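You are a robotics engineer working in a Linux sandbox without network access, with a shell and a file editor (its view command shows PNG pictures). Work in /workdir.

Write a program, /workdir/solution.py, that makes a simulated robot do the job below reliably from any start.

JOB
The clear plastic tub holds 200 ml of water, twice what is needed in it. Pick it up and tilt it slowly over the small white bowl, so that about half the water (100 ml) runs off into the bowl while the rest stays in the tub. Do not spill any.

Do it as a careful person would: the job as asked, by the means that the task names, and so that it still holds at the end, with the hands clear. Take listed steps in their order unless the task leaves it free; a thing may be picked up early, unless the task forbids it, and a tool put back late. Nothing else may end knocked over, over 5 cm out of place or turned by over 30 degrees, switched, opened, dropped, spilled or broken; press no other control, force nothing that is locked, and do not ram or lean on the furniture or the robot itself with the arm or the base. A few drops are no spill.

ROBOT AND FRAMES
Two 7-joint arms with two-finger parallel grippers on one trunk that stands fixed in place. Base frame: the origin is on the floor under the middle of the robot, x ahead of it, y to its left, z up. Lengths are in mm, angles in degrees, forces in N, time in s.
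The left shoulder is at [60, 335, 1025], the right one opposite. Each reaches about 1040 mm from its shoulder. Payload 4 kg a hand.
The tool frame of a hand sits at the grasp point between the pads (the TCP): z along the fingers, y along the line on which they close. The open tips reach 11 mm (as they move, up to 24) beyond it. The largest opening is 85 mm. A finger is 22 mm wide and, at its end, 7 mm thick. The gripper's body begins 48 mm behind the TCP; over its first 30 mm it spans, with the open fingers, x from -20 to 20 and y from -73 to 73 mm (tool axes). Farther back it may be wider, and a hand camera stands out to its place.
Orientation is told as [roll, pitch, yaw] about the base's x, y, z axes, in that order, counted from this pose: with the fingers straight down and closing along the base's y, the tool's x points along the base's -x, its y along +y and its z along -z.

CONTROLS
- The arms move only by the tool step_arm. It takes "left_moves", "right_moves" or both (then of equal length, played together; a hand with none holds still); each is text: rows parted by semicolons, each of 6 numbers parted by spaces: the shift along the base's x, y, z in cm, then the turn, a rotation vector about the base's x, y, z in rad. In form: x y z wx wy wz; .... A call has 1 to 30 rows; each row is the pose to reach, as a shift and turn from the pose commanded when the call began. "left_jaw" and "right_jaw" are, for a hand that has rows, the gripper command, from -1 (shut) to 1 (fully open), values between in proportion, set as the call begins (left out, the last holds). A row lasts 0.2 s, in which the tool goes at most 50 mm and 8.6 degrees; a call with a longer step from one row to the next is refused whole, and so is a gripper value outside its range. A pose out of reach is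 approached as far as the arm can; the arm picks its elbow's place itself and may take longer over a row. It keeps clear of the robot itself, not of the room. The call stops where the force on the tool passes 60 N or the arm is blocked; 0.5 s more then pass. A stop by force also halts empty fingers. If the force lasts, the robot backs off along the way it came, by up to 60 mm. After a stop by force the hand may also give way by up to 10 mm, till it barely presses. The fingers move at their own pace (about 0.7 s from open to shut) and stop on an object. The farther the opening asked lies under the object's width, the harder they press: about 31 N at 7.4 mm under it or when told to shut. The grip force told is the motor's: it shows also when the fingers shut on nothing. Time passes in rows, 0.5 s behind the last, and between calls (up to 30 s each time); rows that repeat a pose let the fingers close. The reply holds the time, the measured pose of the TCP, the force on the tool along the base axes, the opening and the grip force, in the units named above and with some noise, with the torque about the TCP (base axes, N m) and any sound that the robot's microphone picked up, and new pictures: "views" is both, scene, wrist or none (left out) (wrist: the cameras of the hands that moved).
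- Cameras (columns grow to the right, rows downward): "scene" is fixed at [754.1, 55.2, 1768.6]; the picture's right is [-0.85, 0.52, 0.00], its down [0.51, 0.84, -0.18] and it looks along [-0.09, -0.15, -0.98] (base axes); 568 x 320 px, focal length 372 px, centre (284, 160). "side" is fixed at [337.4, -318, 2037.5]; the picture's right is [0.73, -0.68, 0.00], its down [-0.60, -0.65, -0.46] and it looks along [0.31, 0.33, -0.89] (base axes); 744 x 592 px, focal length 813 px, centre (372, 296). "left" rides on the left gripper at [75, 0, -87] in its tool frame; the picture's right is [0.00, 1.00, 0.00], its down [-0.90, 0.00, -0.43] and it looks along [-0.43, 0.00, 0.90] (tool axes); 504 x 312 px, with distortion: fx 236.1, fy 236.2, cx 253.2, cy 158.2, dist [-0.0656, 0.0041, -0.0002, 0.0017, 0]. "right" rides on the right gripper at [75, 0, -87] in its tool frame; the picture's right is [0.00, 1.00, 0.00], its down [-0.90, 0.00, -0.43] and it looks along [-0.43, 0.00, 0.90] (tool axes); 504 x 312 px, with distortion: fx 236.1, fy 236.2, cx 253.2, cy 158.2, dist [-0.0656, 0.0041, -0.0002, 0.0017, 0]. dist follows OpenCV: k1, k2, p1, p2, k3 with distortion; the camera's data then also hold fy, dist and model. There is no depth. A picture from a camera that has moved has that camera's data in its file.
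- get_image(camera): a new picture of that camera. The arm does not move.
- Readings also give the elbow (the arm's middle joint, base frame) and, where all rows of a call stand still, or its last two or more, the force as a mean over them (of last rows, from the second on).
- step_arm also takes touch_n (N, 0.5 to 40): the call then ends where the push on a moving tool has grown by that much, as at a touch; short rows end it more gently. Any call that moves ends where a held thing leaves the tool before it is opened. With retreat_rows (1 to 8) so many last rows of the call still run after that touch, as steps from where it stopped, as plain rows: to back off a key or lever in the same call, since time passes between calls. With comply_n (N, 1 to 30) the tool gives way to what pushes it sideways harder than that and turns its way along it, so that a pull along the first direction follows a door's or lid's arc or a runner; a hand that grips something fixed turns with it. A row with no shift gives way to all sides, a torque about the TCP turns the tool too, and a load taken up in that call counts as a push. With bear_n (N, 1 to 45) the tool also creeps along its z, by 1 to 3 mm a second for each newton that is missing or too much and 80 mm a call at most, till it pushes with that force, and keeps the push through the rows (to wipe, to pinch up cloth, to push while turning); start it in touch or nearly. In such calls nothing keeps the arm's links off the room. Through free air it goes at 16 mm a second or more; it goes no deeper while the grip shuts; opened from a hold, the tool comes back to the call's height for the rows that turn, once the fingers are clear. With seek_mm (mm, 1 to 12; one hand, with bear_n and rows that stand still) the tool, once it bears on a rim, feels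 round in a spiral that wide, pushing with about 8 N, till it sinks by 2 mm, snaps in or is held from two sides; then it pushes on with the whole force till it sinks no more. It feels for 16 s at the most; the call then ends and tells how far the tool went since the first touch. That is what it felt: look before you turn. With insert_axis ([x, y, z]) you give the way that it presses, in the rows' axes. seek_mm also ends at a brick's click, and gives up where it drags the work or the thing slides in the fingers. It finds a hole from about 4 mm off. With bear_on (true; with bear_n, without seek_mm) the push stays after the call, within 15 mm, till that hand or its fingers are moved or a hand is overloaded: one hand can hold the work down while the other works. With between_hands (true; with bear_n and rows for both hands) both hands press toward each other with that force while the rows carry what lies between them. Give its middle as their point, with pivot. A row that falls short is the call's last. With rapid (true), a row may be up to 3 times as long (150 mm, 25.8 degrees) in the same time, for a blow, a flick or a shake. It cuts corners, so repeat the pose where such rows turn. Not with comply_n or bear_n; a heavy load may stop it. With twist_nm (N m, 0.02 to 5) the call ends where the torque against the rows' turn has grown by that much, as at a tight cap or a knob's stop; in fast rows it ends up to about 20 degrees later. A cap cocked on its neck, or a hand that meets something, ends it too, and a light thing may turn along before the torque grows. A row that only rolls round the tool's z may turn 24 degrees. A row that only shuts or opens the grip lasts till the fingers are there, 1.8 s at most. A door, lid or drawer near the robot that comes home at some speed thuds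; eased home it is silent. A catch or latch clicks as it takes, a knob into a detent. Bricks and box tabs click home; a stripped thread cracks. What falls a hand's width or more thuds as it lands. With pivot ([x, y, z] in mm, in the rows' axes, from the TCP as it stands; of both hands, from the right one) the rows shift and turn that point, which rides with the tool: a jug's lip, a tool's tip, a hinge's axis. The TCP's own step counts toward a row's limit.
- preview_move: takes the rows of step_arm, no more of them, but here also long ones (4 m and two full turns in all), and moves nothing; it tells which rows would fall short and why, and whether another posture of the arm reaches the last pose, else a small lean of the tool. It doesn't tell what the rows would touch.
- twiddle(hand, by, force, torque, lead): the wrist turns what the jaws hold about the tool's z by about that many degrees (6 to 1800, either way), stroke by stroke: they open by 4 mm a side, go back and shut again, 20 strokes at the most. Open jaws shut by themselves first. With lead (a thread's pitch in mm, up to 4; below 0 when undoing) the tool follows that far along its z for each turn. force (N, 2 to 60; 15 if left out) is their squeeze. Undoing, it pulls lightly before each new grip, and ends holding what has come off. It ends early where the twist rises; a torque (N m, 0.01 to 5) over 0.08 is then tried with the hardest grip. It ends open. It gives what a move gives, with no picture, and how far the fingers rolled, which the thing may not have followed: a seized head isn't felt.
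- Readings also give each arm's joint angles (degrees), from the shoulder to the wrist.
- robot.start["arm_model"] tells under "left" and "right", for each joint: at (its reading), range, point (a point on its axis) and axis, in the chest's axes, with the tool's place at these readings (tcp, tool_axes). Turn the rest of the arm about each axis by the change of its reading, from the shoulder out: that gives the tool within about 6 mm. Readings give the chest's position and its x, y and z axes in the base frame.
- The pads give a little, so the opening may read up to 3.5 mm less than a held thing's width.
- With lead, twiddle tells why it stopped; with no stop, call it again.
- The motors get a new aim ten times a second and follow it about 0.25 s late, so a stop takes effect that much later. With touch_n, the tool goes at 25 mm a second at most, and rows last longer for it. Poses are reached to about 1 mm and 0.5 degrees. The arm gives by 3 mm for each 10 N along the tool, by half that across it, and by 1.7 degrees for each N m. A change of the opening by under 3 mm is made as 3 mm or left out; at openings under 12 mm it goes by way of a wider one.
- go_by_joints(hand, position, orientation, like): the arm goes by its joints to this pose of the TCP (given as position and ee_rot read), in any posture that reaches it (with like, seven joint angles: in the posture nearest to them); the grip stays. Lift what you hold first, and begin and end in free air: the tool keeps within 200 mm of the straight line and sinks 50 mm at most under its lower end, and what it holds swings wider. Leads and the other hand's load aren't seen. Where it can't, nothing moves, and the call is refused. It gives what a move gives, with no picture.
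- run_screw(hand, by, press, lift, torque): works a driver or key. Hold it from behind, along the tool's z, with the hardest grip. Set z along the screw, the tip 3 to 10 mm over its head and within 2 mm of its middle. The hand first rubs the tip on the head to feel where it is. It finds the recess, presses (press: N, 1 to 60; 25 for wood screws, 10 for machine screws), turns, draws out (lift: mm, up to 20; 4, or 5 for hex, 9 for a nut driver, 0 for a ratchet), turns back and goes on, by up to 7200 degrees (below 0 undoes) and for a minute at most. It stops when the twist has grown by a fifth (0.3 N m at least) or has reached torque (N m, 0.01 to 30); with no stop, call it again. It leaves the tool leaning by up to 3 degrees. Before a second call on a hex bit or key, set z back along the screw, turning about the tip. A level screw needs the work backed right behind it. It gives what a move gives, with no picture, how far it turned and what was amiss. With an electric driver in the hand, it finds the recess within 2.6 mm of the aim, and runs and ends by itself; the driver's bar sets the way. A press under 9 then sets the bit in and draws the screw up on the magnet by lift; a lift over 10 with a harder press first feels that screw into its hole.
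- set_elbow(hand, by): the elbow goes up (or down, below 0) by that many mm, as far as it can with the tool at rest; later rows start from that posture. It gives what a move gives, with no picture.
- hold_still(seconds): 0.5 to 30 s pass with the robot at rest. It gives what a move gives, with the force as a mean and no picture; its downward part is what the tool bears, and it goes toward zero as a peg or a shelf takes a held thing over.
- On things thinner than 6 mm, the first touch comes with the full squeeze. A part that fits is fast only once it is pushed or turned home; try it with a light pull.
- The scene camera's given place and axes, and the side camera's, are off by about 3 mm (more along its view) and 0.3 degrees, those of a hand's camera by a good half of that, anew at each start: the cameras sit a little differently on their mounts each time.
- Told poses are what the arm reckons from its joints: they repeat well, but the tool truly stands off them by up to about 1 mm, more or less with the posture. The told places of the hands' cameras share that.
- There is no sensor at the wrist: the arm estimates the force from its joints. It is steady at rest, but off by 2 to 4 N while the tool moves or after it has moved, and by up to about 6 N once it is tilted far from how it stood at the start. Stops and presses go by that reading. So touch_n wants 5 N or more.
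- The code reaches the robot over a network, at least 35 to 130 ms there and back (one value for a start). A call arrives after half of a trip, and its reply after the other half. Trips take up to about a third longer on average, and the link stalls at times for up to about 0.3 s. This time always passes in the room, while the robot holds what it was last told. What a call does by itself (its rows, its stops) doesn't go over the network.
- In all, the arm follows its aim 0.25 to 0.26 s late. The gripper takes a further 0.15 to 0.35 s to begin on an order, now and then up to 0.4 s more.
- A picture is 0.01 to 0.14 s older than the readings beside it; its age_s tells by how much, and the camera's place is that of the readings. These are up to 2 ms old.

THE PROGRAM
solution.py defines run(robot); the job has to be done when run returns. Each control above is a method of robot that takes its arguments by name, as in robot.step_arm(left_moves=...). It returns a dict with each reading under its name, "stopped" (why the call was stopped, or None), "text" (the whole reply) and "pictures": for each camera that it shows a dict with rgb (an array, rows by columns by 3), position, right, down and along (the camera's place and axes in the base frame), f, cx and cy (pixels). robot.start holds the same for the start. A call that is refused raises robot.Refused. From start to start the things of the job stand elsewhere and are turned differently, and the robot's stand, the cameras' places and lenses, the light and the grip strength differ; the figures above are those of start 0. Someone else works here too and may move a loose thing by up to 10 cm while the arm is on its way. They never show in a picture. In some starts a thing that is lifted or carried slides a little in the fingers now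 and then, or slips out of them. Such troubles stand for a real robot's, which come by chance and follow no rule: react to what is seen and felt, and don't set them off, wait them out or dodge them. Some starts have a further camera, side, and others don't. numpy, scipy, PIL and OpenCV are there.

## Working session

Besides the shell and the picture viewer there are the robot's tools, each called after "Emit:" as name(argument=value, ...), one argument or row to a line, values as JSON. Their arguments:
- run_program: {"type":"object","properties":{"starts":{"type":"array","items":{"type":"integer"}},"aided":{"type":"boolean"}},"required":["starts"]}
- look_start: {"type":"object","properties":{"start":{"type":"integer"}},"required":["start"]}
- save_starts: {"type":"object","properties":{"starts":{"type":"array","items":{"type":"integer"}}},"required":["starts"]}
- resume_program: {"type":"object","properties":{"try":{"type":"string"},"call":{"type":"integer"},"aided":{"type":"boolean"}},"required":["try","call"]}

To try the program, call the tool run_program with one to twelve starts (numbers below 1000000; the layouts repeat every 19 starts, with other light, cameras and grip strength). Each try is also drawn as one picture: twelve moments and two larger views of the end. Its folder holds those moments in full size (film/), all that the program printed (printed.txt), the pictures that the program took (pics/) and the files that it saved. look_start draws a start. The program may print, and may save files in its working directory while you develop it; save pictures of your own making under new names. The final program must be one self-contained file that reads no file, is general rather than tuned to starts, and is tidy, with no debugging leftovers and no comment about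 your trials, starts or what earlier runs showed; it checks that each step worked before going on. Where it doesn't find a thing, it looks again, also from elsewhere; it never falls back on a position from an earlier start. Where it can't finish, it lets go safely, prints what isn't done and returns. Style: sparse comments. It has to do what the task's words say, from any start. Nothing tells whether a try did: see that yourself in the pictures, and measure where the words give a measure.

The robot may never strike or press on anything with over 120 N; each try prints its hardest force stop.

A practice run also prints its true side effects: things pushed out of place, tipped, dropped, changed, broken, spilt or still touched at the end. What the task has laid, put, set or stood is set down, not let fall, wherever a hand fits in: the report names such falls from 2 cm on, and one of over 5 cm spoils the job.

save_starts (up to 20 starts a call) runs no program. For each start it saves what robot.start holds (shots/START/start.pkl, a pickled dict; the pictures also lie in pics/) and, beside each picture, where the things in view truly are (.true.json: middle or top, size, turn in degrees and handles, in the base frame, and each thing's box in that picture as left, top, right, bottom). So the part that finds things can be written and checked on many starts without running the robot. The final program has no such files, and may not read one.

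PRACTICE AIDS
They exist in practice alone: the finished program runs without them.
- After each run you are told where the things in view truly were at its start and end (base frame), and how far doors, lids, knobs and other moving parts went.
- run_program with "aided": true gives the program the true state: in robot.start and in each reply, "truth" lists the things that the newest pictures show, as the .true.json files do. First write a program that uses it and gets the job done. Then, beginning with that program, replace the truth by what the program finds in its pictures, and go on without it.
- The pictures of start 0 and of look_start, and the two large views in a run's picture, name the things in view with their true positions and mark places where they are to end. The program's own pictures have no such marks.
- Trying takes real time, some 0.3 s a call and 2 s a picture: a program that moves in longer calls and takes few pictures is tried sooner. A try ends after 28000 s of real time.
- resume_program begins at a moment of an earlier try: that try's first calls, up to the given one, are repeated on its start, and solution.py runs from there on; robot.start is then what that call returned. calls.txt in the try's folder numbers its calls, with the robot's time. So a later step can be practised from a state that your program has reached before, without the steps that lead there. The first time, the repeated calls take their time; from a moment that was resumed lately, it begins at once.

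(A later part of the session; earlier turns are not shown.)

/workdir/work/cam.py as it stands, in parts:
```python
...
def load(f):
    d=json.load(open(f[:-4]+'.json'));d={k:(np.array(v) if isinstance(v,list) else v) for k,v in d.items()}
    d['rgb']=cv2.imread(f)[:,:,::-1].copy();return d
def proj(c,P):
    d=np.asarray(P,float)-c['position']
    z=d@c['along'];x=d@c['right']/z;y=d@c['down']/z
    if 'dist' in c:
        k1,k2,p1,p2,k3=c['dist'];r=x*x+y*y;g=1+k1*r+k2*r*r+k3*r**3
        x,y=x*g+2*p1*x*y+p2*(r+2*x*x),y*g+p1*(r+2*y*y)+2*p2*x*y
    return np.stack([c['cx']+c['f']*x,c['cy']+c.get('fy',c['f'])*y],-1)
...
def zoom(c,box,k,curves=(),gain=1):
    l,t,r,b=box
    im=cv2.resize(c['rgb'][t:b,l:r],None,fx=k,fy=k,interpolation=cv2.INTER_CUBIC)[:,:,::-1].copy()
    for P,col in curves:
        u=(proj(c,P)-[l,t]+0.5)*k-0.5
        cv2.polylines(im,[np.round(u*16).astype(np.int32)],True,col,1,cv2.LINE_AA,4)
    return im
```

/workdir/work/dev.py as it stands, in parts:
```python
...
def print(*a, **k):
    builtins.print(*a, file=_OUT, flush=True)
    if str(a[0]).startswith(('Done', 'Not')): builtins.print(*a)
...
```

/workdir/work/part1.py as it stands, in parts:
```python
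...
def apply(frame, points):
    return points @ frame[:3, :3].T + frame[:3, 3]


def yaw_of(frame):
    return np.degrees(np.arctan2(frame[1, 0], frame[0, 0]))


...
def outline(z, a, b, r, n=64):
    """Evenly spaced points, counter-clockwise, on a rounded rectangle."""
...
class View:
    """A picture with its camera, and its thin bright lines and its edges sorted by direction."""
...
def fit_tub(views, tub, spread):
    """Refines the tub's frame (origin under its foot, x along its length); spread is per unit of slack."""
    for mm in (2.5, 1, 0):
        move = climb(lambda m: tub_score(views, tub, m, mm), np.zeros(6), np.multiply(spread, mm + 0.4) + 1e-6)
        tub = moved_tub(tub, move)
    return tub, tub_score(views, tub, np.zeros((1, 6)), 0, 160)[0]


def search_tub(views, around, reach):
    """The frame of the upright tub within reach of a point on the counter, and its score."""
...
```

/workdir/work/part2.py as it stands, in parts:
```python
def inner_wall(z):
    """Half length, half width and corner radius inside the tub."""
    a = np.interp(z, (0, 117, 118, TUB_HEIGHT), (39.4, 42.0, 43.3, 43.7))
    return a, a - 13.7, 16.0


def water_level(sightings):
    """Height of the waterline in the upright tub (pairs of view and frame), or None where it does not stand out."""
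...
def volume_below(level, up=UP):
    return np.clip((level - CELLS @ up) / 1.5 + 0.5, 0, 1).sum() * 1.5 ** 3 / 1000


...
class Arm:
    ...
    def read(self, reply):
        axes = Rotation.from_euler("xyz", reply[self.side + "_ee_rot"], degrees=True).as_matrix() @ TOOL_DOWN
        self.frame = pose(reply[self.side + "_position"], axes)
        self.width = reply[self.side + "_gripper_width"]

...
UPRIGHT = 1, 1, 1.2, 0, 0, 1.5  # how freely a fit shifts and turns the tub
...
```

```bash
cd /workdir && cat work/part2.py
```

```text
def inner_wall(z):
    """Half length, half width and corner radius inside the tub."""
    a = np.interp(z, (0, 117, 118, TUB_HEIGHT), (39.4, 42.0, 43.3, 43.7))
    return a, a - 13.7, 16.0


def water_level(sightings):
    """Height of the waterline in the upright tub (pairs of view and frame), or None where it does not stand out."""
    heights = np.arange(6, 85, 0.25)
    rings = np.array([outline(z, *inner_wall(z), 96) for z in heights])
    ring = rings[len(rings) // 2, :, :2]
    outward = (np.roll(ring, -1, 0) - np.roll(ring, 1, 0)) @ [[0, -1], [1, 0]]

    def fall(strip):
        slope = -10 * gaussian_filter1d(strip, 4, axis=0, order=1)
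        return np.mean(slope / (abs(slope) + 0.06), 1)

    score = 0
    for view, tub in sightings:
        sight = apply(np.linalg.inv(tub), view.place)[:2] - ring
        facing = (outward * sight).sum(1) / np.linalg.norm(outward, axis=1) / np.linalg.norm(sight, axis=1)
        red, green, blue = np.log(lookup(view.rgb, view.project(apply(tub, rings))) + 8).transpose(2, 0, 1)
        # Below the line, the far wall is more cyan and the near wall is brighter.
        score += fall((green + blue - 2 * red)[:, facing < -0.5]) + 0.6 * fall(green[:, facing > 0.7])
    best = np.argmax(score)
    rival = score[abs(heights - heights[best]) > 4].max()
    return heights[best] if score[best] > max(0.55 * len(sightings), 1.25 * rival) else None


# ---------------------------------------------------------------- water

STATED_ML, WANTED_ML, GOOD_WITHIN_ML = 200.0, 100.0, 12.0
FLOOR = 1.0
LIP_HEAD = 3.7  # surface tension holds the water this far above the lip
CORNER = 30.0  # the tub tilts about a line this far off its length, so that one corner leads
LIP = np.array([26.2 + 18.3 * np.sin(np.radians(CORNER)), -12.0 - 18.3 * np.cos(np.radians(CORNER)), TUB_HEIGHT])


def inner_cells():
    cells = grid(np.arange(-44.25, 45, 1.5), np.arange(-30.75, 31, 1.5), np.arange(FLOOR + 0.75, TUB_HEIGHT, 1.5))
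    a, b, r = inner_wall(cells[:, 2])
    return cells[np.hypot(np.maximum(abs(cells[:, 0]) - a + r, 0), np.maximum(abs(cells[:, 1]) - b + r, 0)) < r]


CELLS = inner_cells()


def volume_below(level, up=UP):
    return np.clip((level - CELLS @ up) / 1.5 + 0.5, 0, 1).sum() * 1.5 ** 3 / 1000


def tilted(yaw, tilt):
    return spin(yaw) @ turn(spin(CORNER)[:, 0], tilt)


def volume_kept(axes):
    """The most that the tub holds when turned like this."""
    rim = outline(TUB_HEIGHT, *inner_wall(TUB_HEIGHT))
    return volume_below((rim @ axes[2]).min() + LIP_HEAD, axes[2])


def tilt_keeping(volume):
    tilts = np.arange(86.0, 40, -1)
    return np.interp(volume, [volume_kept(tilted(0, t)) for t in tilts], tilts)


# ---------------------------------------------------------------- arms

TOOL_DOWN = np.diag([-1.0, 1.0, -1.0])
TUB_SKIN = np.vstack([outline(z, 41 + z / 38, 27.3 + z / 45, 17, 32) for z in np.linspace(0, TUB_HEIGHT, 18)])
HAND_SKIN = np.vstack(
    [grid([-x, x], [-y, 0, y], [z]) for x, y, z in
     ((11, 38, 22), (11, 39, 5), (11, 42, -12), (14, 58, -25), (20, 66, -38), (20, 72, -52), (20, 72, -80))]
    + [outline(z, 47, 47, 47, 12) for z in (-100, -140, -190)] + [grid([100], [-30, 30], [-70, -115, -170])])


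def hand(position, yaw, pitch):
    """Tool frame with the camera on top and the fingers along yaw, pitched down."""
    return pose(position, spin(yaw) @ turn((0, 1, 0), pitch) @ np.array([[0, 0, 1.0], [0, -1, 0], [1, 0, 0]]))


def backed(frame, by):
    return frame @ pose((0, 0, -by))


def eased(n):
    """n fractions up to 1 that start and end gently."""
    speed = np.minimum(np.minimum(np.arange(n) + 1, n - np.arange(n)), 3)
    return np.cumsum(speed) / speed.sum()


def partway(start, end, fraction):
    twist = Rotation.from_matrix(end[:3, :3] @ start[:3, :3].T).as_rotvec()
    axes = Rotation.from_rotvec(fraction * twist).as_matrix() @ start[:3, :3]
    return pose(start[:3, 3] + fraction * (end[:3, 3] - start[:3, 3]), axes)


def between(start, end, mm, degrees):
    """Frames from start to end, at most so many mm and degrees apart."""
    far, angle = gap(start, end)
    rows = int(np.ceil(max(far / mm, angle / degrees, 0.1)))
    return [partway(start, end, fraction) for fraction in eased(rows + 2 * (rows > 1))]


class Arm:
    def __init__(self, robot, side):
        self.robot, self.side = robot, side
        model = robot.start["arm_model"][side]
        shoulder, elbow, wrist = np.array(model["point"])[[1, 3, 5]]
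        self.shoulder = shoulder @ np.array(robot.start["chest axes"]) + robot.start["chest position"]
        self.length = np.linalg.norm(elbow - shoulder) + np.linalg.norm(wrist - elbow)
        self.hand_length = np.linalg.norm(wrist - model["tcp"])
        self.read(robot.start)

    def read(self, reply):
        axes = Rotation.from_euler("xyz", reply[self.side + "_ee_rot"], degrees=True).as_matrix() @ TOOL_DOWN
        self.frame = pose(reply[self.side + "_position"], axes)
        self.width = reply[self.side + "_gripper_width"]

    def spare(self, frame):
        """Reach left over at this tool frame."""
        return self.length - 12 - np.linalg.norm(backed(frame, self.hand_length)[:3, 3] - self.shoulder)

    def follow(self, frames, opening=None, **options):
        """True if the tool got to the last frame."""
        if opening is not None:
            options[self.side + "_jaw"] = float(opening / 42.5 - 1)
        for part in np.array_split(np.array(frames), int(np.ceil(len(frames) / 30))):
            shifts = (part[:, :3, 3] - self.frame[:3, 3]) / 10
            turns = Rotation.from_matrix(part[:, :3, :3] @ self.frame[:3, :3].T).as_rotvec()
            rows = "; ".join(" ".join(f"{x:.5f}" for x in row) for row in np.hstack([shifts, turns]))
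            reply = self.robot.step_arm(**{self.side + "_moves": rows}, **options)
            self.read(reply)
            far, angle = gap(self.frame, part[-1])
            if reply["stopped"] or far > 5 or angle > 2.5:
                return False
        return True

    def move(self, frame, mm=30, degrees=6, **options):
        return self.follow(between(self.frame, frame, mm, degrees), **options)

    def grip(self, opening):
        self.follow([self.frame] * 5, opening)

    def wait(self, seconds):
        self.read(self.robot.hold_still(seconds=seconds))

    def travel(self, frame):
        """A move in free air that may need another posture."""
        if gap(self.frame, frame)[1] < 90 and self.move(frame):
            return True
        angles = Rotation.from_matrix(frame[:3, :3] @ TOOL_DOWN).as_euler("xyz", degrees=True).tolist()
        try:
            self.read(self.robot.go_by_joints(hand=self.side, position=frame[:3, 3].tolist(), orientation=angles))
        except self.robot.Refused:
            return False
        return gap(self.frame, frame)[0] < 10

    def view(self):
        return View(self.robot.get_image(camera=self.side)["pictures"][self.side])


# ---------------------------------------------------------------- the job

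BOWL_FOUND, TUB_FOUND, TUB_IN_HAND = 0.35, 0.28, 0.15  # least scores
SEARCH_SPACE = np.arange(550, 1101, 8.0), np.arange(-500, 501, 8.0), np.arange(740, 941, 16.0)
GRIP_POINT, GRIP_YAWS = np.array([-10.0, 0.0, 70.0]), (-56, 40)
CARRY_HEIGHT, MOST_SLIDE = 30.0, 28.0
UPRIGHT = 1, 1, 1.2, 0, 0, 1.5  # how freely a fit shifts and turns the tub
LEANING = 1.5, 1.5, 1.2, 1.5, 1.5, 1.5
LOOSE = 0.7, 0.5, 0.7, 0.4, 0.6, 0.4
SLIDES = grid(np.arange(-24, 25, 2.0), [0], np.arange(-56, 9, 2.0), [0], np.arange(-16, 17, 2.0), [0])


class Trouble(Exception):
    """The job cannot go on."""


class BadHold(Exception):
    """The tub has slid far or out of the fingers, or cannot be carried as it is held."""


def plumb(tub):
    """The tub set upright about the height where it is gripped."""
    return pose(apply(tub, UP * GRIP_POINT) - UP * GRIP_POINT, spin(yaw_of(tub)))


class Job:
    def __init__(self, robot):
        self.robot = robot
        self.arm, self.watcher = Arm(robot, "left"), Arm(robot, "right")
        self.fixed = [name for name in ("scene", "side") if name in robot.start["pictures"]]
        self.bowl = self.first_bowl = self.counter = None
        self.tub = None  # where the tub stands, or stood when it was picked up
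        self.held = None  # the tub's frame in the tool's, while it is gripped
        self.at_first = self.water = STATED_ML
        self.surplus = 0.0  # how much more a pour left in the tub than was reckoned
        self.has_poured = False
        self.least_score = 0.22  # of the tub from close by; eased each time that it is missed

    @property
    def keep(self):
        return self.at_first - (WANTED_ML + self.at_first / 2) / 2

    # ---- finding things

    def fixed_views(self):
        return [View(self.robot.get_image(camera=name)["pictures"][name]) for name in self.fixed]

    def watch(self, spot):
        self.watcher.travel(hand(spot + (-125, -210, 245), 55, 25))

    def survey(self):
        """Finds the bowl, the counter's height and the tub, looking from other places if need be."""
        middle, score = search_bowl(self.fixed_views(), *SEARCH_SPACE)
        ahead = np.array([axis.mean() for axis in SEARCH_SPACE])
        first = np.r_[middle[:2], max(middle[2], ahead[2]) - BOWL_HEIGHT] if score > BOWL_FOUND else ahead
        for spot in (first, first + (-40, 130, 0), first + (-40, -130, 0), ahead + (0, 0, 60)):
            self.watch(spot)
            self.arm.travel(hand(spot + (-130, 130, 290), -15, 50))
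            views = [self.arm.view(), self.watcher.view()]
            middle, score = search_bowl(views, *SEARCH_SPACE)
            if score < BOWL_FOUND:
                continue
            foot = middle - UP * BOWL_HEIGHT
            tub, score = search_tub(views[:1], foot, 380)
            if score > TUB_FOUND - 0.04:
                self.tub, self.bowl, self.first_bowl, self.counter = tub, middle, middle, foot[2]
                if np.linalg.norm(foot - spot) > 60:
                    self.watch(foot)
                return
        raise Trouble("the tub and the bowl were not both found standing")

    def track_bowl(self):
        """Looks for the bowl again; returns how far it has moved, which is infinite if it is not seen."""
        steps = np.arange(-160, 161, 5.0)
        for views in (lambda: [self.watcher.view()], self.fixed_views, lambda: [self.arm.view()]):
            middle, score = search_bowl(views(), self.bowl[0] + steps, self.bowl[1] + steps, self.bowl[2:])
            if score > BOWL_FOUND:
                moved, self.bowl = np.linalg.norm(middle - self.bowl), middle
                return moved
        return np.inf

    def look_down(self):
        """Finds the standing tub from above; returns the view."""
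        for _ in range(5):
            foot = np.r_[self.tub[:2, 3], self.counter]
            self.arm.travel(hand(foot + (-80, 20, 220), -15, 50))
            view = self.arm.view()
            tub, score = search_tub([view], foot, 130)
            if score < TUB_FOUND:
                self.survey()
                continue
            self.tub = tub
            if np.linalg.norm(tub[:3, 3] - foot) < 30:
                return view
        raise Trouble("the tub is not seen standing")

    def confirm(self, earlier=()):
        """Refines the tub's place from where the hand is; returns the view, or None if the tub has gone."""
        view = self.arm.view()
        upright, leaning = (fit_tub([view], self.tub, spread) for spread in (UPRIGHT, LEANING))
        tub, score = leaning if leaning[1] > max(upright[1] + 0.1, 0.37) else upright
        far, angle = gap(*(frame @ pose(UP * TUB_HEIGHT) for frame in (tub, self.tub)))
        if score < self.least_score or far > 10 or angle > 12:
            self.least_score *= 0.88
            return None
        self.tub = fit_tub([view, *earlier], tub, UPRIGHT)[0] if earlier else tub
        return view

    # ---- turning a tub that stands crosswise

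    def grip_yaw(self, tub):
        """The yaw nearest to the tub's length from which it can be gripped, and how far off that is."""
        along = (yaw_of(tub) + 100) % 180 - 100
        for off in sorted(range(-60, 61), key=abs):
            yaw = along + off
            if GRIP_YAWS[0] <= yaw <= GRIP_YAWS[1] and self.arm.spare(self.grip_frame(tub, yaw)) > 0:
                return yaw, abs(off)
        return 0, 90

    def grip_frame(self, tub, yaw=None):
        yaw = self.grip_yaw(tub)[0] if yaw is None else yaw
        return hand(plumb(tub)[:3, 3] + spin(yaw) @ GRIP_POINT, yaw, 15)

    def turned(self, angle):
        """The tub after this turn, kept off the counter's rim: within the depth that it and the bowl take up now."""
        tub = pose(self.tub[:3, 3], spin(angle) @ self.tub[:3, :3])
        flat = np.r_[apply(self.tub, TUB_SKIN)[:, 0], self.bowl[0] - 45, self.bowl[0] + 45]
        needed = apply(tub, TUB_SKIN)[:, 0]
        least, most = flat.min() + 3 - needed.min(), flat.max() - 3 - needed.max()
        return shifted(tub, (np.clip(0, least, most) if least < most else (least + most) / 2, 0, 0))

    def plan_turn(self):
        """How far out of line the tub would end, a pinch on its end wall (in its frame), the turn and the shift."""
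        foot = self.tub[:3, 3]
        inward = np.r_[(self.arm.shoulder - foot)[:2], 0]
        inward /= np.linalg.norm(inward)
        across = 90 if (self.tub[:3, 1] @ inward) < 0 else -90
        plans = [(np.inf, 90, None, 0, 0)]
        for end, skew in grid([-1, 1], [0, -8, 8, -16, 16]):
            tips = spin(across) @ (12, 43.7 * end, TUB_HEIGHT - 11)
            first, pinch = (backed(hand(tips, across + s, 38), 24) for s in (skew, 0))
            if self.arm.spare(shifted(self.tub @ first, UP * 45)) < 0:
                continue
            for angle, pull in grid(np.arange(-110, 111, 5), [0, 20, 40]):
                after = shifted(self.turned(angle), pull * inward)
                spare = self.arm.spare(shifted(after @ pinch, UP * 45))
                if spare > 0 and abs((yaw_of(after) + across + 180) % 360 - 180) < 66:
                    yaw, off = self.grip_yaw(after)
                    edge = max(0, GRIP_YAWS[0] + 12 - yaw, yaw - GRIP_YAWS[1] + 12)
                    spare = min(spare, self.arm.spare(self.grip_frame(after, yaw)))
                    cost = 6 * off + 3 * abs(skew) + 2 * pull + edge + 0.2 * abs(angle) + 0.5 * max(0, 25 - spare)
                    plans.append((cost, off, first, angle, after[:3, 3] - foot))
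        return min(plans, key=lambda plan: plan[0])[1:]

    def turn_tub(self, pinch, angle, shift, from_above):
        """Pinches the rim, eases the tub off the counter and turns it."""
        if self.arm.move(shifted(self.tub @ pinch, UP * 45), opening=26) and self.confirm([from_above]):
            if self.arm.move(self.tub @ pinch, mm=6, touch_n=10):
                self.arm.grip(0)
                if 1 < self.arm.width < 12:
                    lifted = shifted(self.tub, UP * 3)
                    after = pose(lifted[:3, 3] + shift, spin(angle) @ lifted[:3, :3])
                    self.arm.follow([f @ pinch for f in [lifted] * 2 + between(lifted, after, 4, 2.5)])
                    self.arm.move(shifted(self.arm.frame, UP * -3))
                    self.tub = shifted(after, UP * -3)
                self.arm.grip(26)
            self.arm.move(shifted(self.arm.frame, UP * 45), mm=10)
        self.arm.move(backed(self.arm.frame, 40))

    def needed_turning(self, from_above):
        """Turns the tub if the fingers cannot reach round its narrow side as it stands."""
        off = self.grip_yaw(self.tub)[1]
        if off > 4:
            off_after, *plan = self.plan_turn()
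            if off_after < off:
                self.turn_tub(*plan, from_above)
                return True
        if off > 15:
            raise Trouble("the tub is out of reach")
        return False

    # ---- taking and putting back

    def approach(self):
        """Brings the open hand before the tub, looking twice, and gauges the water; False if the tub has gone."""
        sightings = []
        for back, up in ((115, 95), (80, 0)):
            frame = shifted(backed(self.grip_frame(self.tub), back), UP * up)
            view = self.arm.move(frame, mm=20, opening=85) and self.confirm()
            if not view:
                return False
            sightings.append((view, self.tub))
        level = water_level(sightings) if self.tub[2, 2] > 0.999 else None
        if level is not None:
            seen = volume_below(level)
            if self.is_enough():
                self.surplus = float(np.clip(self.surplus + seen - self.water, -25, 25))
            if self.has_poured:
                self.water = seen
            elif abs(seen - STATED_ML) < 60:
                self.at_first = self.water = seen
        return True

    def take(self):
        if self.arm.move(self.grip_frame(self.tub), mm=8) and self.confirm():
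            self.arm.grip(0)
            if 53 < self.arm.width < 62:
                self.tub = pose(plumb(self.tub)[:3, 3], spin(yaw_of(self.arm.frame[:, [2]])))
                self.held = np.linalg.inv(self.arm.frame) @ self.tub
        return self.held is not None

    def held_tub(self):
        return self.arm.frame @ self.held

    def feel_hold(self):
        if self.arm.width < 50:
            self.tub, self.held = self.held_tub(), None
            raise BadHold

    def check_hold(self, most_slide=MOST_SLIDE):
        """Sees where the tub now sits in the fingers, and reckons what water it can still hold."""
        self.feel_hold()
        views, expected = [self.arm.view()], self.held_tub()
        slide = SLIDES[np.argmax(in_parts(lambda m: tub_score(views, expected, m, 1.5), SLIDES))]
        stayed, slid = (fit_tub(views, guess, LOOSE) for guess in (expected, moved_tub(expected, slide)))
        tub, score = slid if slid[1] > stayed[1] + 0.02 else stayed
        if score > TUB_IN_HAND:
            # The tub can slide and swing between the pads but hardly gives sideways, so that part is averaged.
            change = np.linalg.inv(self.arm.frame) @ tub @ np.linalg.inv(self.held)
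            twist = Rotation.from_matrix(change[:3, :3]).as_rotvec() * (0.3, 1, 0.3)
            self.held = pose(change[:3, 3] * (1, 0.3, 1), Rotation.from_rotvec(twist).as_matrix()) @ self.held
        room = volume_kept(self.held_tub()[:3, :3]) + self.surplus
        if room < self.water:
            self.water, self.has_poured = room, True
        if np.linalg.norm(np.linalg.inv(self.held)[:3, 3] - GRIP_POINT) > most_slide:
            raise BadHold

    def cleared(self, tubs):
        """These frames of the tub, each at the least height where it and the hand clear counter and bowl."""
        skin = np.vstack([TUB_SKIN, apply(np.linalg.inv(self.held), HAND_SKIN)])
        heights = []
        for tub in tubs:
            points = apply(tub, skin)
            outside = np.maximum(np.linalg.norm(points[:, :2] - self.bowl[:2], axis=1) - BOWL_RADIUS - 8, 0)
            ground = np.maximum(self.bowl[2] + 13 - 2 * outside, self.tub[2, 3] + CARRY_HEIGHT)
            heights.append(tub[2, 3] + (ground - points[:, 2]).max())
        heights = np.maximum(heights, gaussian_filter1d(maximum_filter1d(heights, 3), 1.0, mode="nearest"))
        return [shifted(tub, UP * (z - tub[2, 3])) for tub, z in zip(tubs, heights)]

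    def carry(self, tubs):
        frames = [tub @ np.linalg.inv(self.held) for tub in self.cleared(tubs)]
        arrived = self.arm.follow(between(self.arm.frame, frames[0], 5, 1.5) + frames[1:])
        self.feel_hold()
        if not arrived:
            raise BadHold

    def carry_toward(self, goal, most_slide=MOST_SLIDE):
        """Carries the tub one short leg and checks the hold; True if that was the last leg."""
        now = self.held_tub()
        legs = np.linalg.norm(goal[:2, 3] - now[:2, 3]) // 40 + 1
        self.carry([now] + between(now, partway(now, goal, 1 / legs), 10, 2.5))
        self.check_hold(most_slide)
        return legs == 1

    def free_place(self):
        """Where the tub stood or, if the bowl has come there, a free spot as near as can be to where either stood."""
        shifts = grid(np.arange(-150, 151, 5.0), np.arange(-300, 151, 5.0), [0])
        shifts = shifts[np.linalg.norm((shifts + self.tub[:3, 3] - self.bowl)[:, :2], axis=1) > BOWL_RADIUS + 52]
        known = np.linspace(0, 1, 20)[:, None] * np.r_[self.first_bowl[:2] - self.tub[:2, 3], 0]
        astray = np.linalg.norm(shifts[:, None] - known, axis=2).min(1)
        return shifted(self.tub, shifts[np.argmin(np.linalg.norm(shifts, axis=1) + 4 * astray)])

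    def is_grounded(self):
        tub = self.held_tub()
        return tub[2, 2] > 0.9 and apply(tub, TUB_SKIN)[:, 2].min() < self.tub[2, 3] + 8

    def let_go(self):
        """Puts a held tub back (or down where it has slid onto the counter) and draws the open hand away."""
        for _ in range(12):
            if self.held is None or self.is_grounded():
                break
            self.track_bowl()
            with suppress(BadHold):
                if self.carry_toward(self.free_place(), most_slide=np.inf):
                    break
        if self.held is not None:
            self.tub = pose(np.r_[self.held_tub()[:2, 3], self.tub[2, 3]], spin(yaw_of(self.held_tub())))
            standing = self.tub @ np.linalg.inv(self.held)
            self.arm.move(shifted(standing, UP * 4), mm=5, degrees=1.5, touch_n=25)
            self.arm.move(shifted(standing, UP * -1.5), mm=2, touch_n=8)
            self.held = None
        self.arm.grip(85)
        self.arm.move(backed(self.arm.frame, 90), mm=12)
        self.arm.move(shifted(self.arm.frame, UP * 110))

    # ---- pouring

    def pouring(self, yaw, tilt):
        """The tub's frame at this tilt: first beside the bowl, then with its lip just short of the middle."""
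        short = np.interp(tilt, (0, 45), (BOWL_RADIUS + 28, 12))
        axes = tilted(yaw, tilt)
        return pose(self.bowl + spin(yaw + CORNER) @ (0, short, 0) - axes @ LIP, axes)

    def pouring_yaw(self):
        def spare(yaw):
            tubs = self.cleared([self.pouring(yaw, tilt) for tilt in range(0, 81, 10)])
            return min(self.arm.spare(tub @ np.linalg.inv(self.held)) for tub in tubs)

        return max(range(-55, -9, 5), key=lambda yaw: min(spare(yaw), 25) - 0.2 * abs(yaw + 25))

    def tilt(self, yaw, start, end, rate):
        tilts = start + (end - start) * eased(int(abs(end - start) / rate * 5) + 2)
        self.carry([self.pouring(yaw, tilt) for tilt in tilts])

    def pour(self):
        """Lifts the tub, tilts it stage by stage until it holds no more than it is to keep, and rights it."""
        self.carry_toward(self.tub, most_slide=13)
        for _ in range(12):
            if self.track_bowl() == np.inf:
                return
            yaw, tilt = self.pouring_yaw(), 0
            if self.carry_toward(self.pouring(yaw, tilt)):
                break
        else:
            return
        last = tilt_keeping(self.keep - self.surplus)
        dry = tilt_keeping(self.water - self.surplus) - 8
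        for end in (dry / 2, dry, last - 5, last - 1.5, last, last, last):
            if self.water < self.keep + 4:
                break
            if self.track_bowl() > 10:
                return
            self.tilt(yaw, tilt, end, 9 if end <= dry else 1.5)
            tilt = end
            if end == last:
                self.arm.wait(3)
            self.check_hold()
        self.tilt(yaw, tilt, 0, 12)
        self.check_hold()

    # ---- all of it

    def is_enough(self):
        return self.water < self.keep + GOOD_WITHIN_ML

    def do(self):
        self.survey()
        for _ in range(14):
            if self.track_bowl() > 60:
                self.survey()
            from_above = self.look_down()
            if not self.is_enough() and self.needed_turning(from_above):
                continue
            there = self.approach()
            finished = there and self.is_enough()
            if there and not finished and self.take():
                with suppress(BadHold):
                    self.pour()
            self.let_go()
            if finished:
                return
        raise Trouble("too many attempts came to nothing")


def run(robot):
    job = Job(robot)
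    try:
        job.do()
        verdict = "Done" if job.water > job.keep - 2 * GOOD_WITHIN_ML else "Not done: too much has run off"
    except (Trouble, robot.Refused) as trouble:
        verdict = f"Not done: {trouble}"
        if job.arm.width < 80:
            with suppress(robot.Refused):
                job.let_go()
    print(f"{verdict}. About {job.at_first - job.water:.0f} ml were poured and {job.water:.0f} ml are in the tub.")
```

View /workdir/runs/012_start1008/film.png

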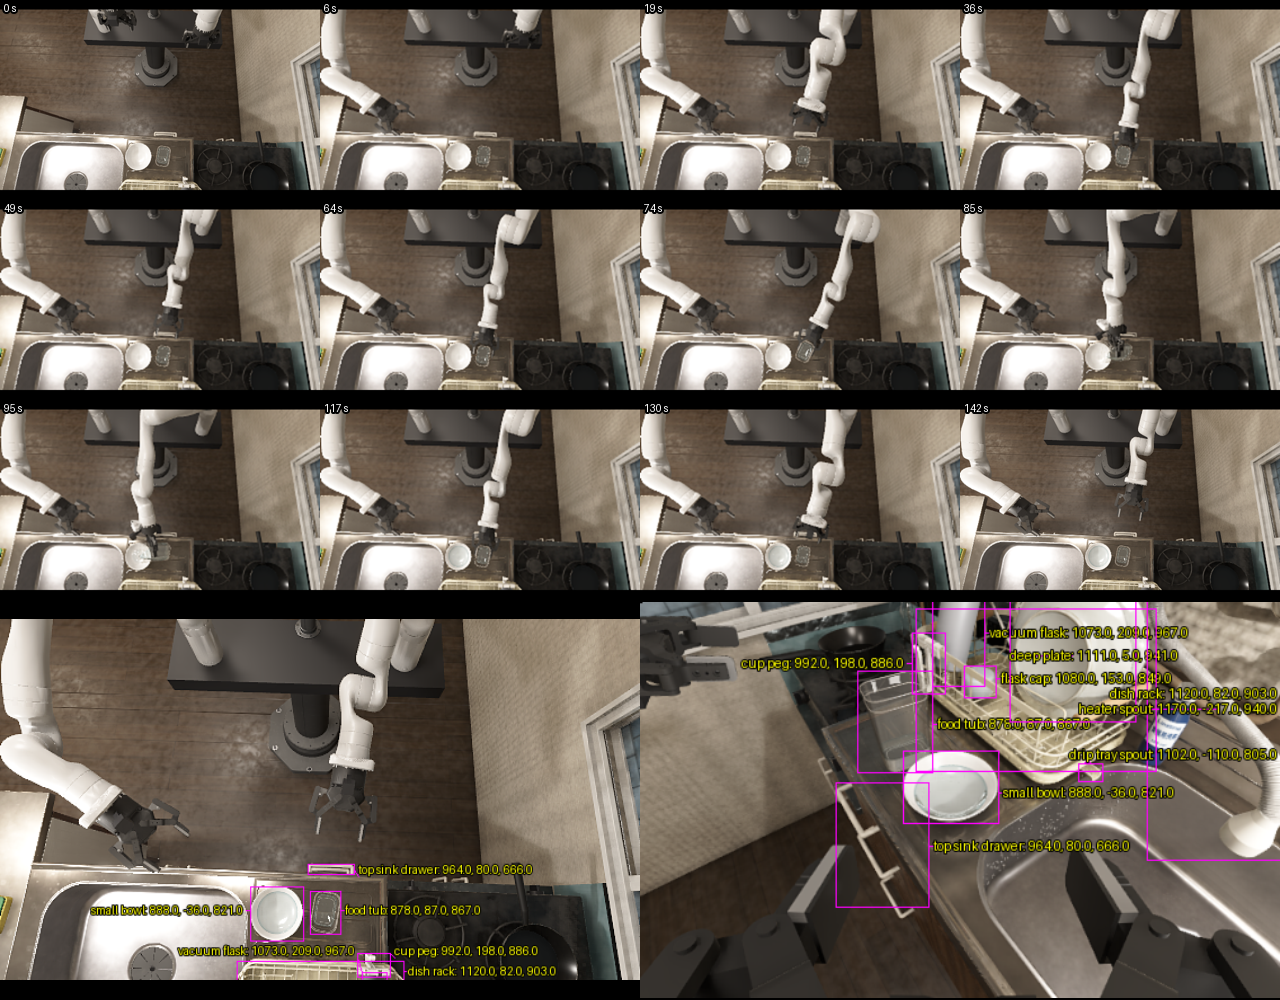

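```bash
cd /workdir && for s in 1000 1001 1002 1003 1004 1005 1006 1007 1008 1009; do echo "$s $(wc -l < runs/012_start$s/calls.txt) $(tail -1 runs/012_start$s/calls.txt) holds=$(grep -c hold_still runs/012_start$s/calls.txt) $(cat runs/012_start$s/printed.txt)"; done; cat work/tile.py; cat work/cam.py
```

```text
1000 71 71 137.8 s step_arm holds=1 Done. About 99 ml were poured and 102 ml are in the tub.
1001 81 81 156.3 s step_arm holds=2 Done. About 107 ml were poured and 95 ml are in the tub.
1002 83 83 155.7 s step_arm holds=1 Done. About 102 ml were poured and 97 ml are in the tub.
1003 59 59 117.0 s step_arm holds=1 Done. About 102 ml were poured and 96 ml are in the tub.
1004 81 81 145.5 s step_arm holds=2 Done. About 101 ml were poured and 101 ml are in the tub.
1005 77 77 142.9 s step_arm holds=1 Done. About 96 ml were poured and 104 ml are in the tub.
1006 71 71 127.2 s step_arm holds=1 Done. About 99 ml were poured and 103 ml are in the tub.
1007 89 89 156.1 s step_arm holds=1 Done. About 103 ml were poured and 95 ml are in the tub.
1008 79 79 142.1 s step_arm holds=1 Done. About 97 ml were poured and 106 ml are in the tub.
1009 71 71 137.8 s step_arm holds=1 Done. About 94 ml were poured and 111 ml are in the tub.
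import sys,cv2,numpy as np,os
out=sys.argv[1];cols=int(sys.argv[2]);sc=float(sys.argv[3]);fs=sys.argv[4:]
ims=[]
for f in fs:
    im=cv2.imread(f)
    h=int(312*sc);w=int(504*sc)
    k=min(h/im.shape[0],w/im.shape[1])
    im=cv2.resize(im,None,fx=k,fy=k,interpolation=cv2.INTER_CUBIC if k>1 else cv2.INTER_AREA)
    o=np.zeros((h,w,3),np.uint8);o[:im.shape[0],:im.shape[1]]=im[:h,:w]
    cv2.putText(o,os.path.basename(f)[:-4],(4,14),0,0.5,(0,255,255),1);ims.append(o)
while len(ims)%cols:ims.append(np.zeros_like(ims[0]))
cv2.imwrite(out,np.vstack([np.hstack(ims[i:i+cols]) for i in range(0,len(ims),cols)]))
import numpy as np,cv2,json
def load(f):
    d=json.load(open(f[:-4]+'.json'));d={k:(np.array(v) if isinstance(v,list) else v) for k,v in d.items()}
    d['rgb']=cv2.imread(f)[:,:,::-1].copy();return d
def proj(c,P):
    d=np.asarray(P,float)-c['position']
    z=d@c['along'];x=d@c['right']/z;y=d@c['down']/z
    if 'dist' in c:
        k1,k2,p1,p2,k3=c['dist'];r=x*x+y*y;g=1+k1*r+k2*r*r+k3*r**3
        x,y=x*g+2*p1*x*y+p2*(r+2*x*x),y*g+p1*(r+2*y*y)+2*p2*x*y
    return np.stack([c['cx']+c['f']*x,c['cy']+c.get('fy',c['f'])*y],-1)
def rrect(a,b,r,n=12):
    P=[]
    for k,(sx,sy) in enumerate(((1,1),(-1,1),(-1,-1),(1,-1))):
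        t=np.linspace(0,np.pi/2,n)+k*np.pi/2
        P.append(np.c_[sx*(a-r)+r*np.cos(t),sy*(b-r)+r*np.sin(t)])
    return np.vstack(P)
def place(P,z,x,y,yaw):
    c,s=np.cos(np.radians(yaw)),np.sin(np.radians(yaw))
    return np.c_[x+c*P[:,0]-s*P[:,1],y+s*P[:,0]+c*P[:,1],np.full(len(P),z)]
def zoom(c,box,k,curves=(),gain=1):
    l,t,r,b=box
    im=cv2.resize(c['rgb'][t:b,l:r],None,fx=k,fy=k,interpolation=cv2.INTER_CUBIC)[:,:,::-1].copy()
    for P,col in curves:
        u=(proj(c,P)-[l,t]+0.5)*k-0.5
        cv2.polylines(im,[np.round(u*16).astype(np.int32)],True,col,1,cv2.LINE_AA,4)
    return im
```

```bash
cd /workdir && python work/tile.py work/t1.png 3 0.85 runs/012_start1008/pics/{017,020,024,027,037,045}_left.png && cat runs/012_start1008/pics/095_left.json | head -c 900; echo; ls runs/012_start1008/film; 
python - <<'E'
import glob,cv2,numpy as np
ims=[]
for s in range(1000,1010):
    f=sorted(glob.glob(f'runs/012_start{s}/pics/*_left.png'))
    print(s,[x[-12:-9] for x in f[-4:]])
E
```

```text
{"position": [693.7, 112.3, 1090.9], "right": [-0.1403, -0.9901, 0.0017], "down": [-0.6408, 0.0895, -0.7625], "along": [0.7548, -0.108, -0.6471], "f": 236.1, "cx": 253.2, "cy": 158.2, "fy": 236.2, "dist": [-0.0656, 0.0041, -0.0002, 0.0017, 0], "model": "radial", "age_s": 0.105}
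00_0s.png
01_6s.png
02_19s.png
03_36s.png
04_49s.png
05_64s.png
06_74s.png
07_85s.png
08_95s.png
09_117s.png
10_130s.png
11_142s.png
1000 ['073', '083', '085', '088']
1001 ['086', '095', '098', '100']
1002 ['087', '097', '099', '101']
1003 ['058', '068', '070', '073']
1004 ['084', '094', '096', '098']
1005 ['079', '089', '092', '094']
1006 ['071', '081', '083', '086']
1007 ['094', '104', '106', '108']
1008 ['083', '093', '095', '097']
1009 ['073', '083', '085', '088']
```

View /workdir/work/t1.png

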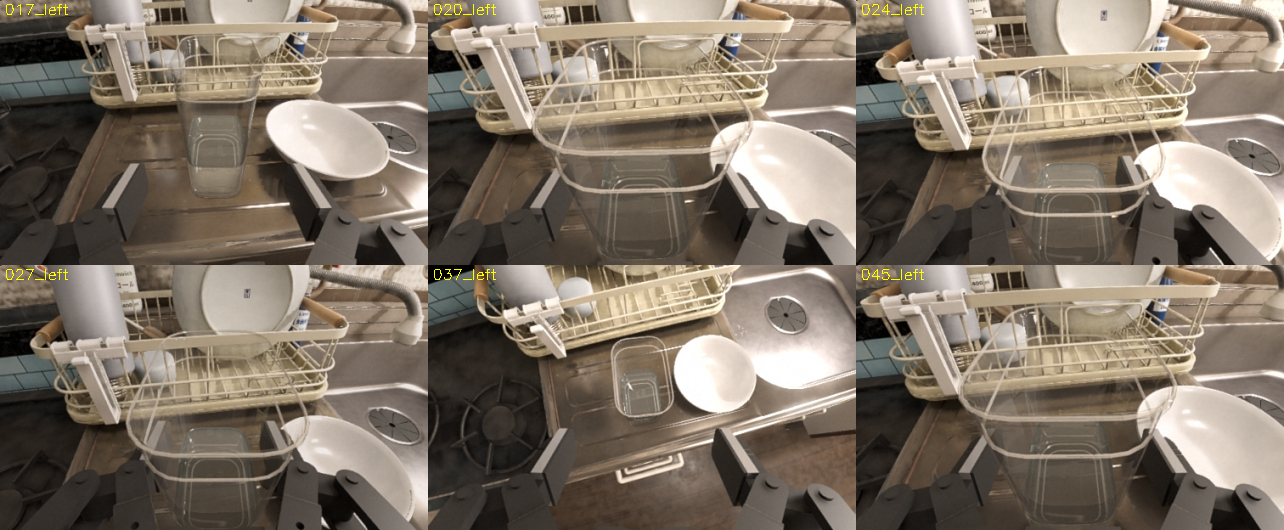

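```bash
cd /workdir && cat > work/verify.py <<'E'
import sys,glob,json
exec(open('work/part1.py').read()+open('work/part2.py').read())
exec(open('work/cam.py').read())
run,out=sys.argv[1],sys.argv[2]
starts=sys.argv[3:]
lv=np.arange(5,80,.25);vols=[volume_below(z) for z in lv]
L100,L200=np.interp([100,200],vols,lv)
tiles=[];bowls=[]
for s in starts:
    fs=sorted(glob.glob(f'runs/{run}_start{s}/pics/*_left.png'))
    top,pre,near=[load(f) for f in fs[-3:]]
    vt,vp,vn=View(top),View(pre),View(near)
    hit=top['position']+top['along']*(870-top['position'][2])/top['along'][2]
    tub,sc=search_tub([vt],np.r_[hit[:2],800.5],160)
    tp=fit_tub([vp],tub,UPRIGHT)[0];tn=fit_tub([vn],tp,UPRIGHT)[0]
    l=water_level([(vp,tp),(vn,tn)])
    print(s,'tub',np.round(tn[:3,3]),'yaw',round(yaw_of(tn)),'level',l,'ml',None if l is None else round(volume_below(l)))
    u=proj(near,apply(tn,np.array([[0,0,40.]])))[0]
    box=(int(u[0]-48),int(u[1]-58),int(u[0]+48),int(u[1]+58))
    im=zoom(near,box,3)
    im=np.clip((im.astype(float)-np.percentile(im,1))/(np.percentile(im,97)-np.percentile(im,1))*255,0,255).astype(np.uint8)
    for z,col in((L100,(0,0,255)),(L200,(0,255,255))):
        ring=outline(z,*inner_wall(z),96)
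        P=(proj(near,apply(tn,ring))-.5-box[:2]+.5)*3-.5
        for i in (np.argmin(P[:,1]),np.argmax(P[:,1])):
            y=int(round(P[i,1]))
            cv2.line(im,(0,y),(50,y),col,1);cv2.line(im,(238,y),(288,y),col,1)
    cv2.putText(im,s,(4,14),0,.5,(0,255,0),1)
    o=np.zeros((348,288,3),np.uint8);o[:im.shape[0],:im.shape[1]]=im;tiles.append(o)
while len(tiles)%5:tiles.append(np.zeros_like(tiles[0]))
cv2.imwrite(out,np.vstack([np.hstack(tiles[i:i+5]) for i in range(0,len(tiles),5)]))
print(L100,L200)
E
python work/verify.py 012 work/v12.png 1000 1001 1002 1003 1004 1005 1006 1007 1008 1009
```

```text
1000 tub [823. 144. 800.] yaw -45 level 27.25 ml 102
1001 tub [858. 139. 797.] yaw 26 level 25.75 ml 95
1002 tub [849. 150. 801.] yaw -43 level 26.25 ml 97
1003 tub [867.  29. 800.] yaw -44 level 26.0 ml 96
1004 tub [881. 192. 799.] yaw -45 level 27.0 ml 101
1005 tub [898. 121. 802.] yaw 28 level 27.75 ml 104
1006 tub [858. 208. 802.] yaw -12 level 27.5 ml 103
1007 tub [851.  92. 802.] yaw 28 level 25.75 ml 95
1008 tub [879.  86. 801.] yaw -9 level 28.5 ml 107
1009 tub [807.  74. 799.] yaw 31 level 29.5 ml 111
26.87552121658082 51.15199615199615
```

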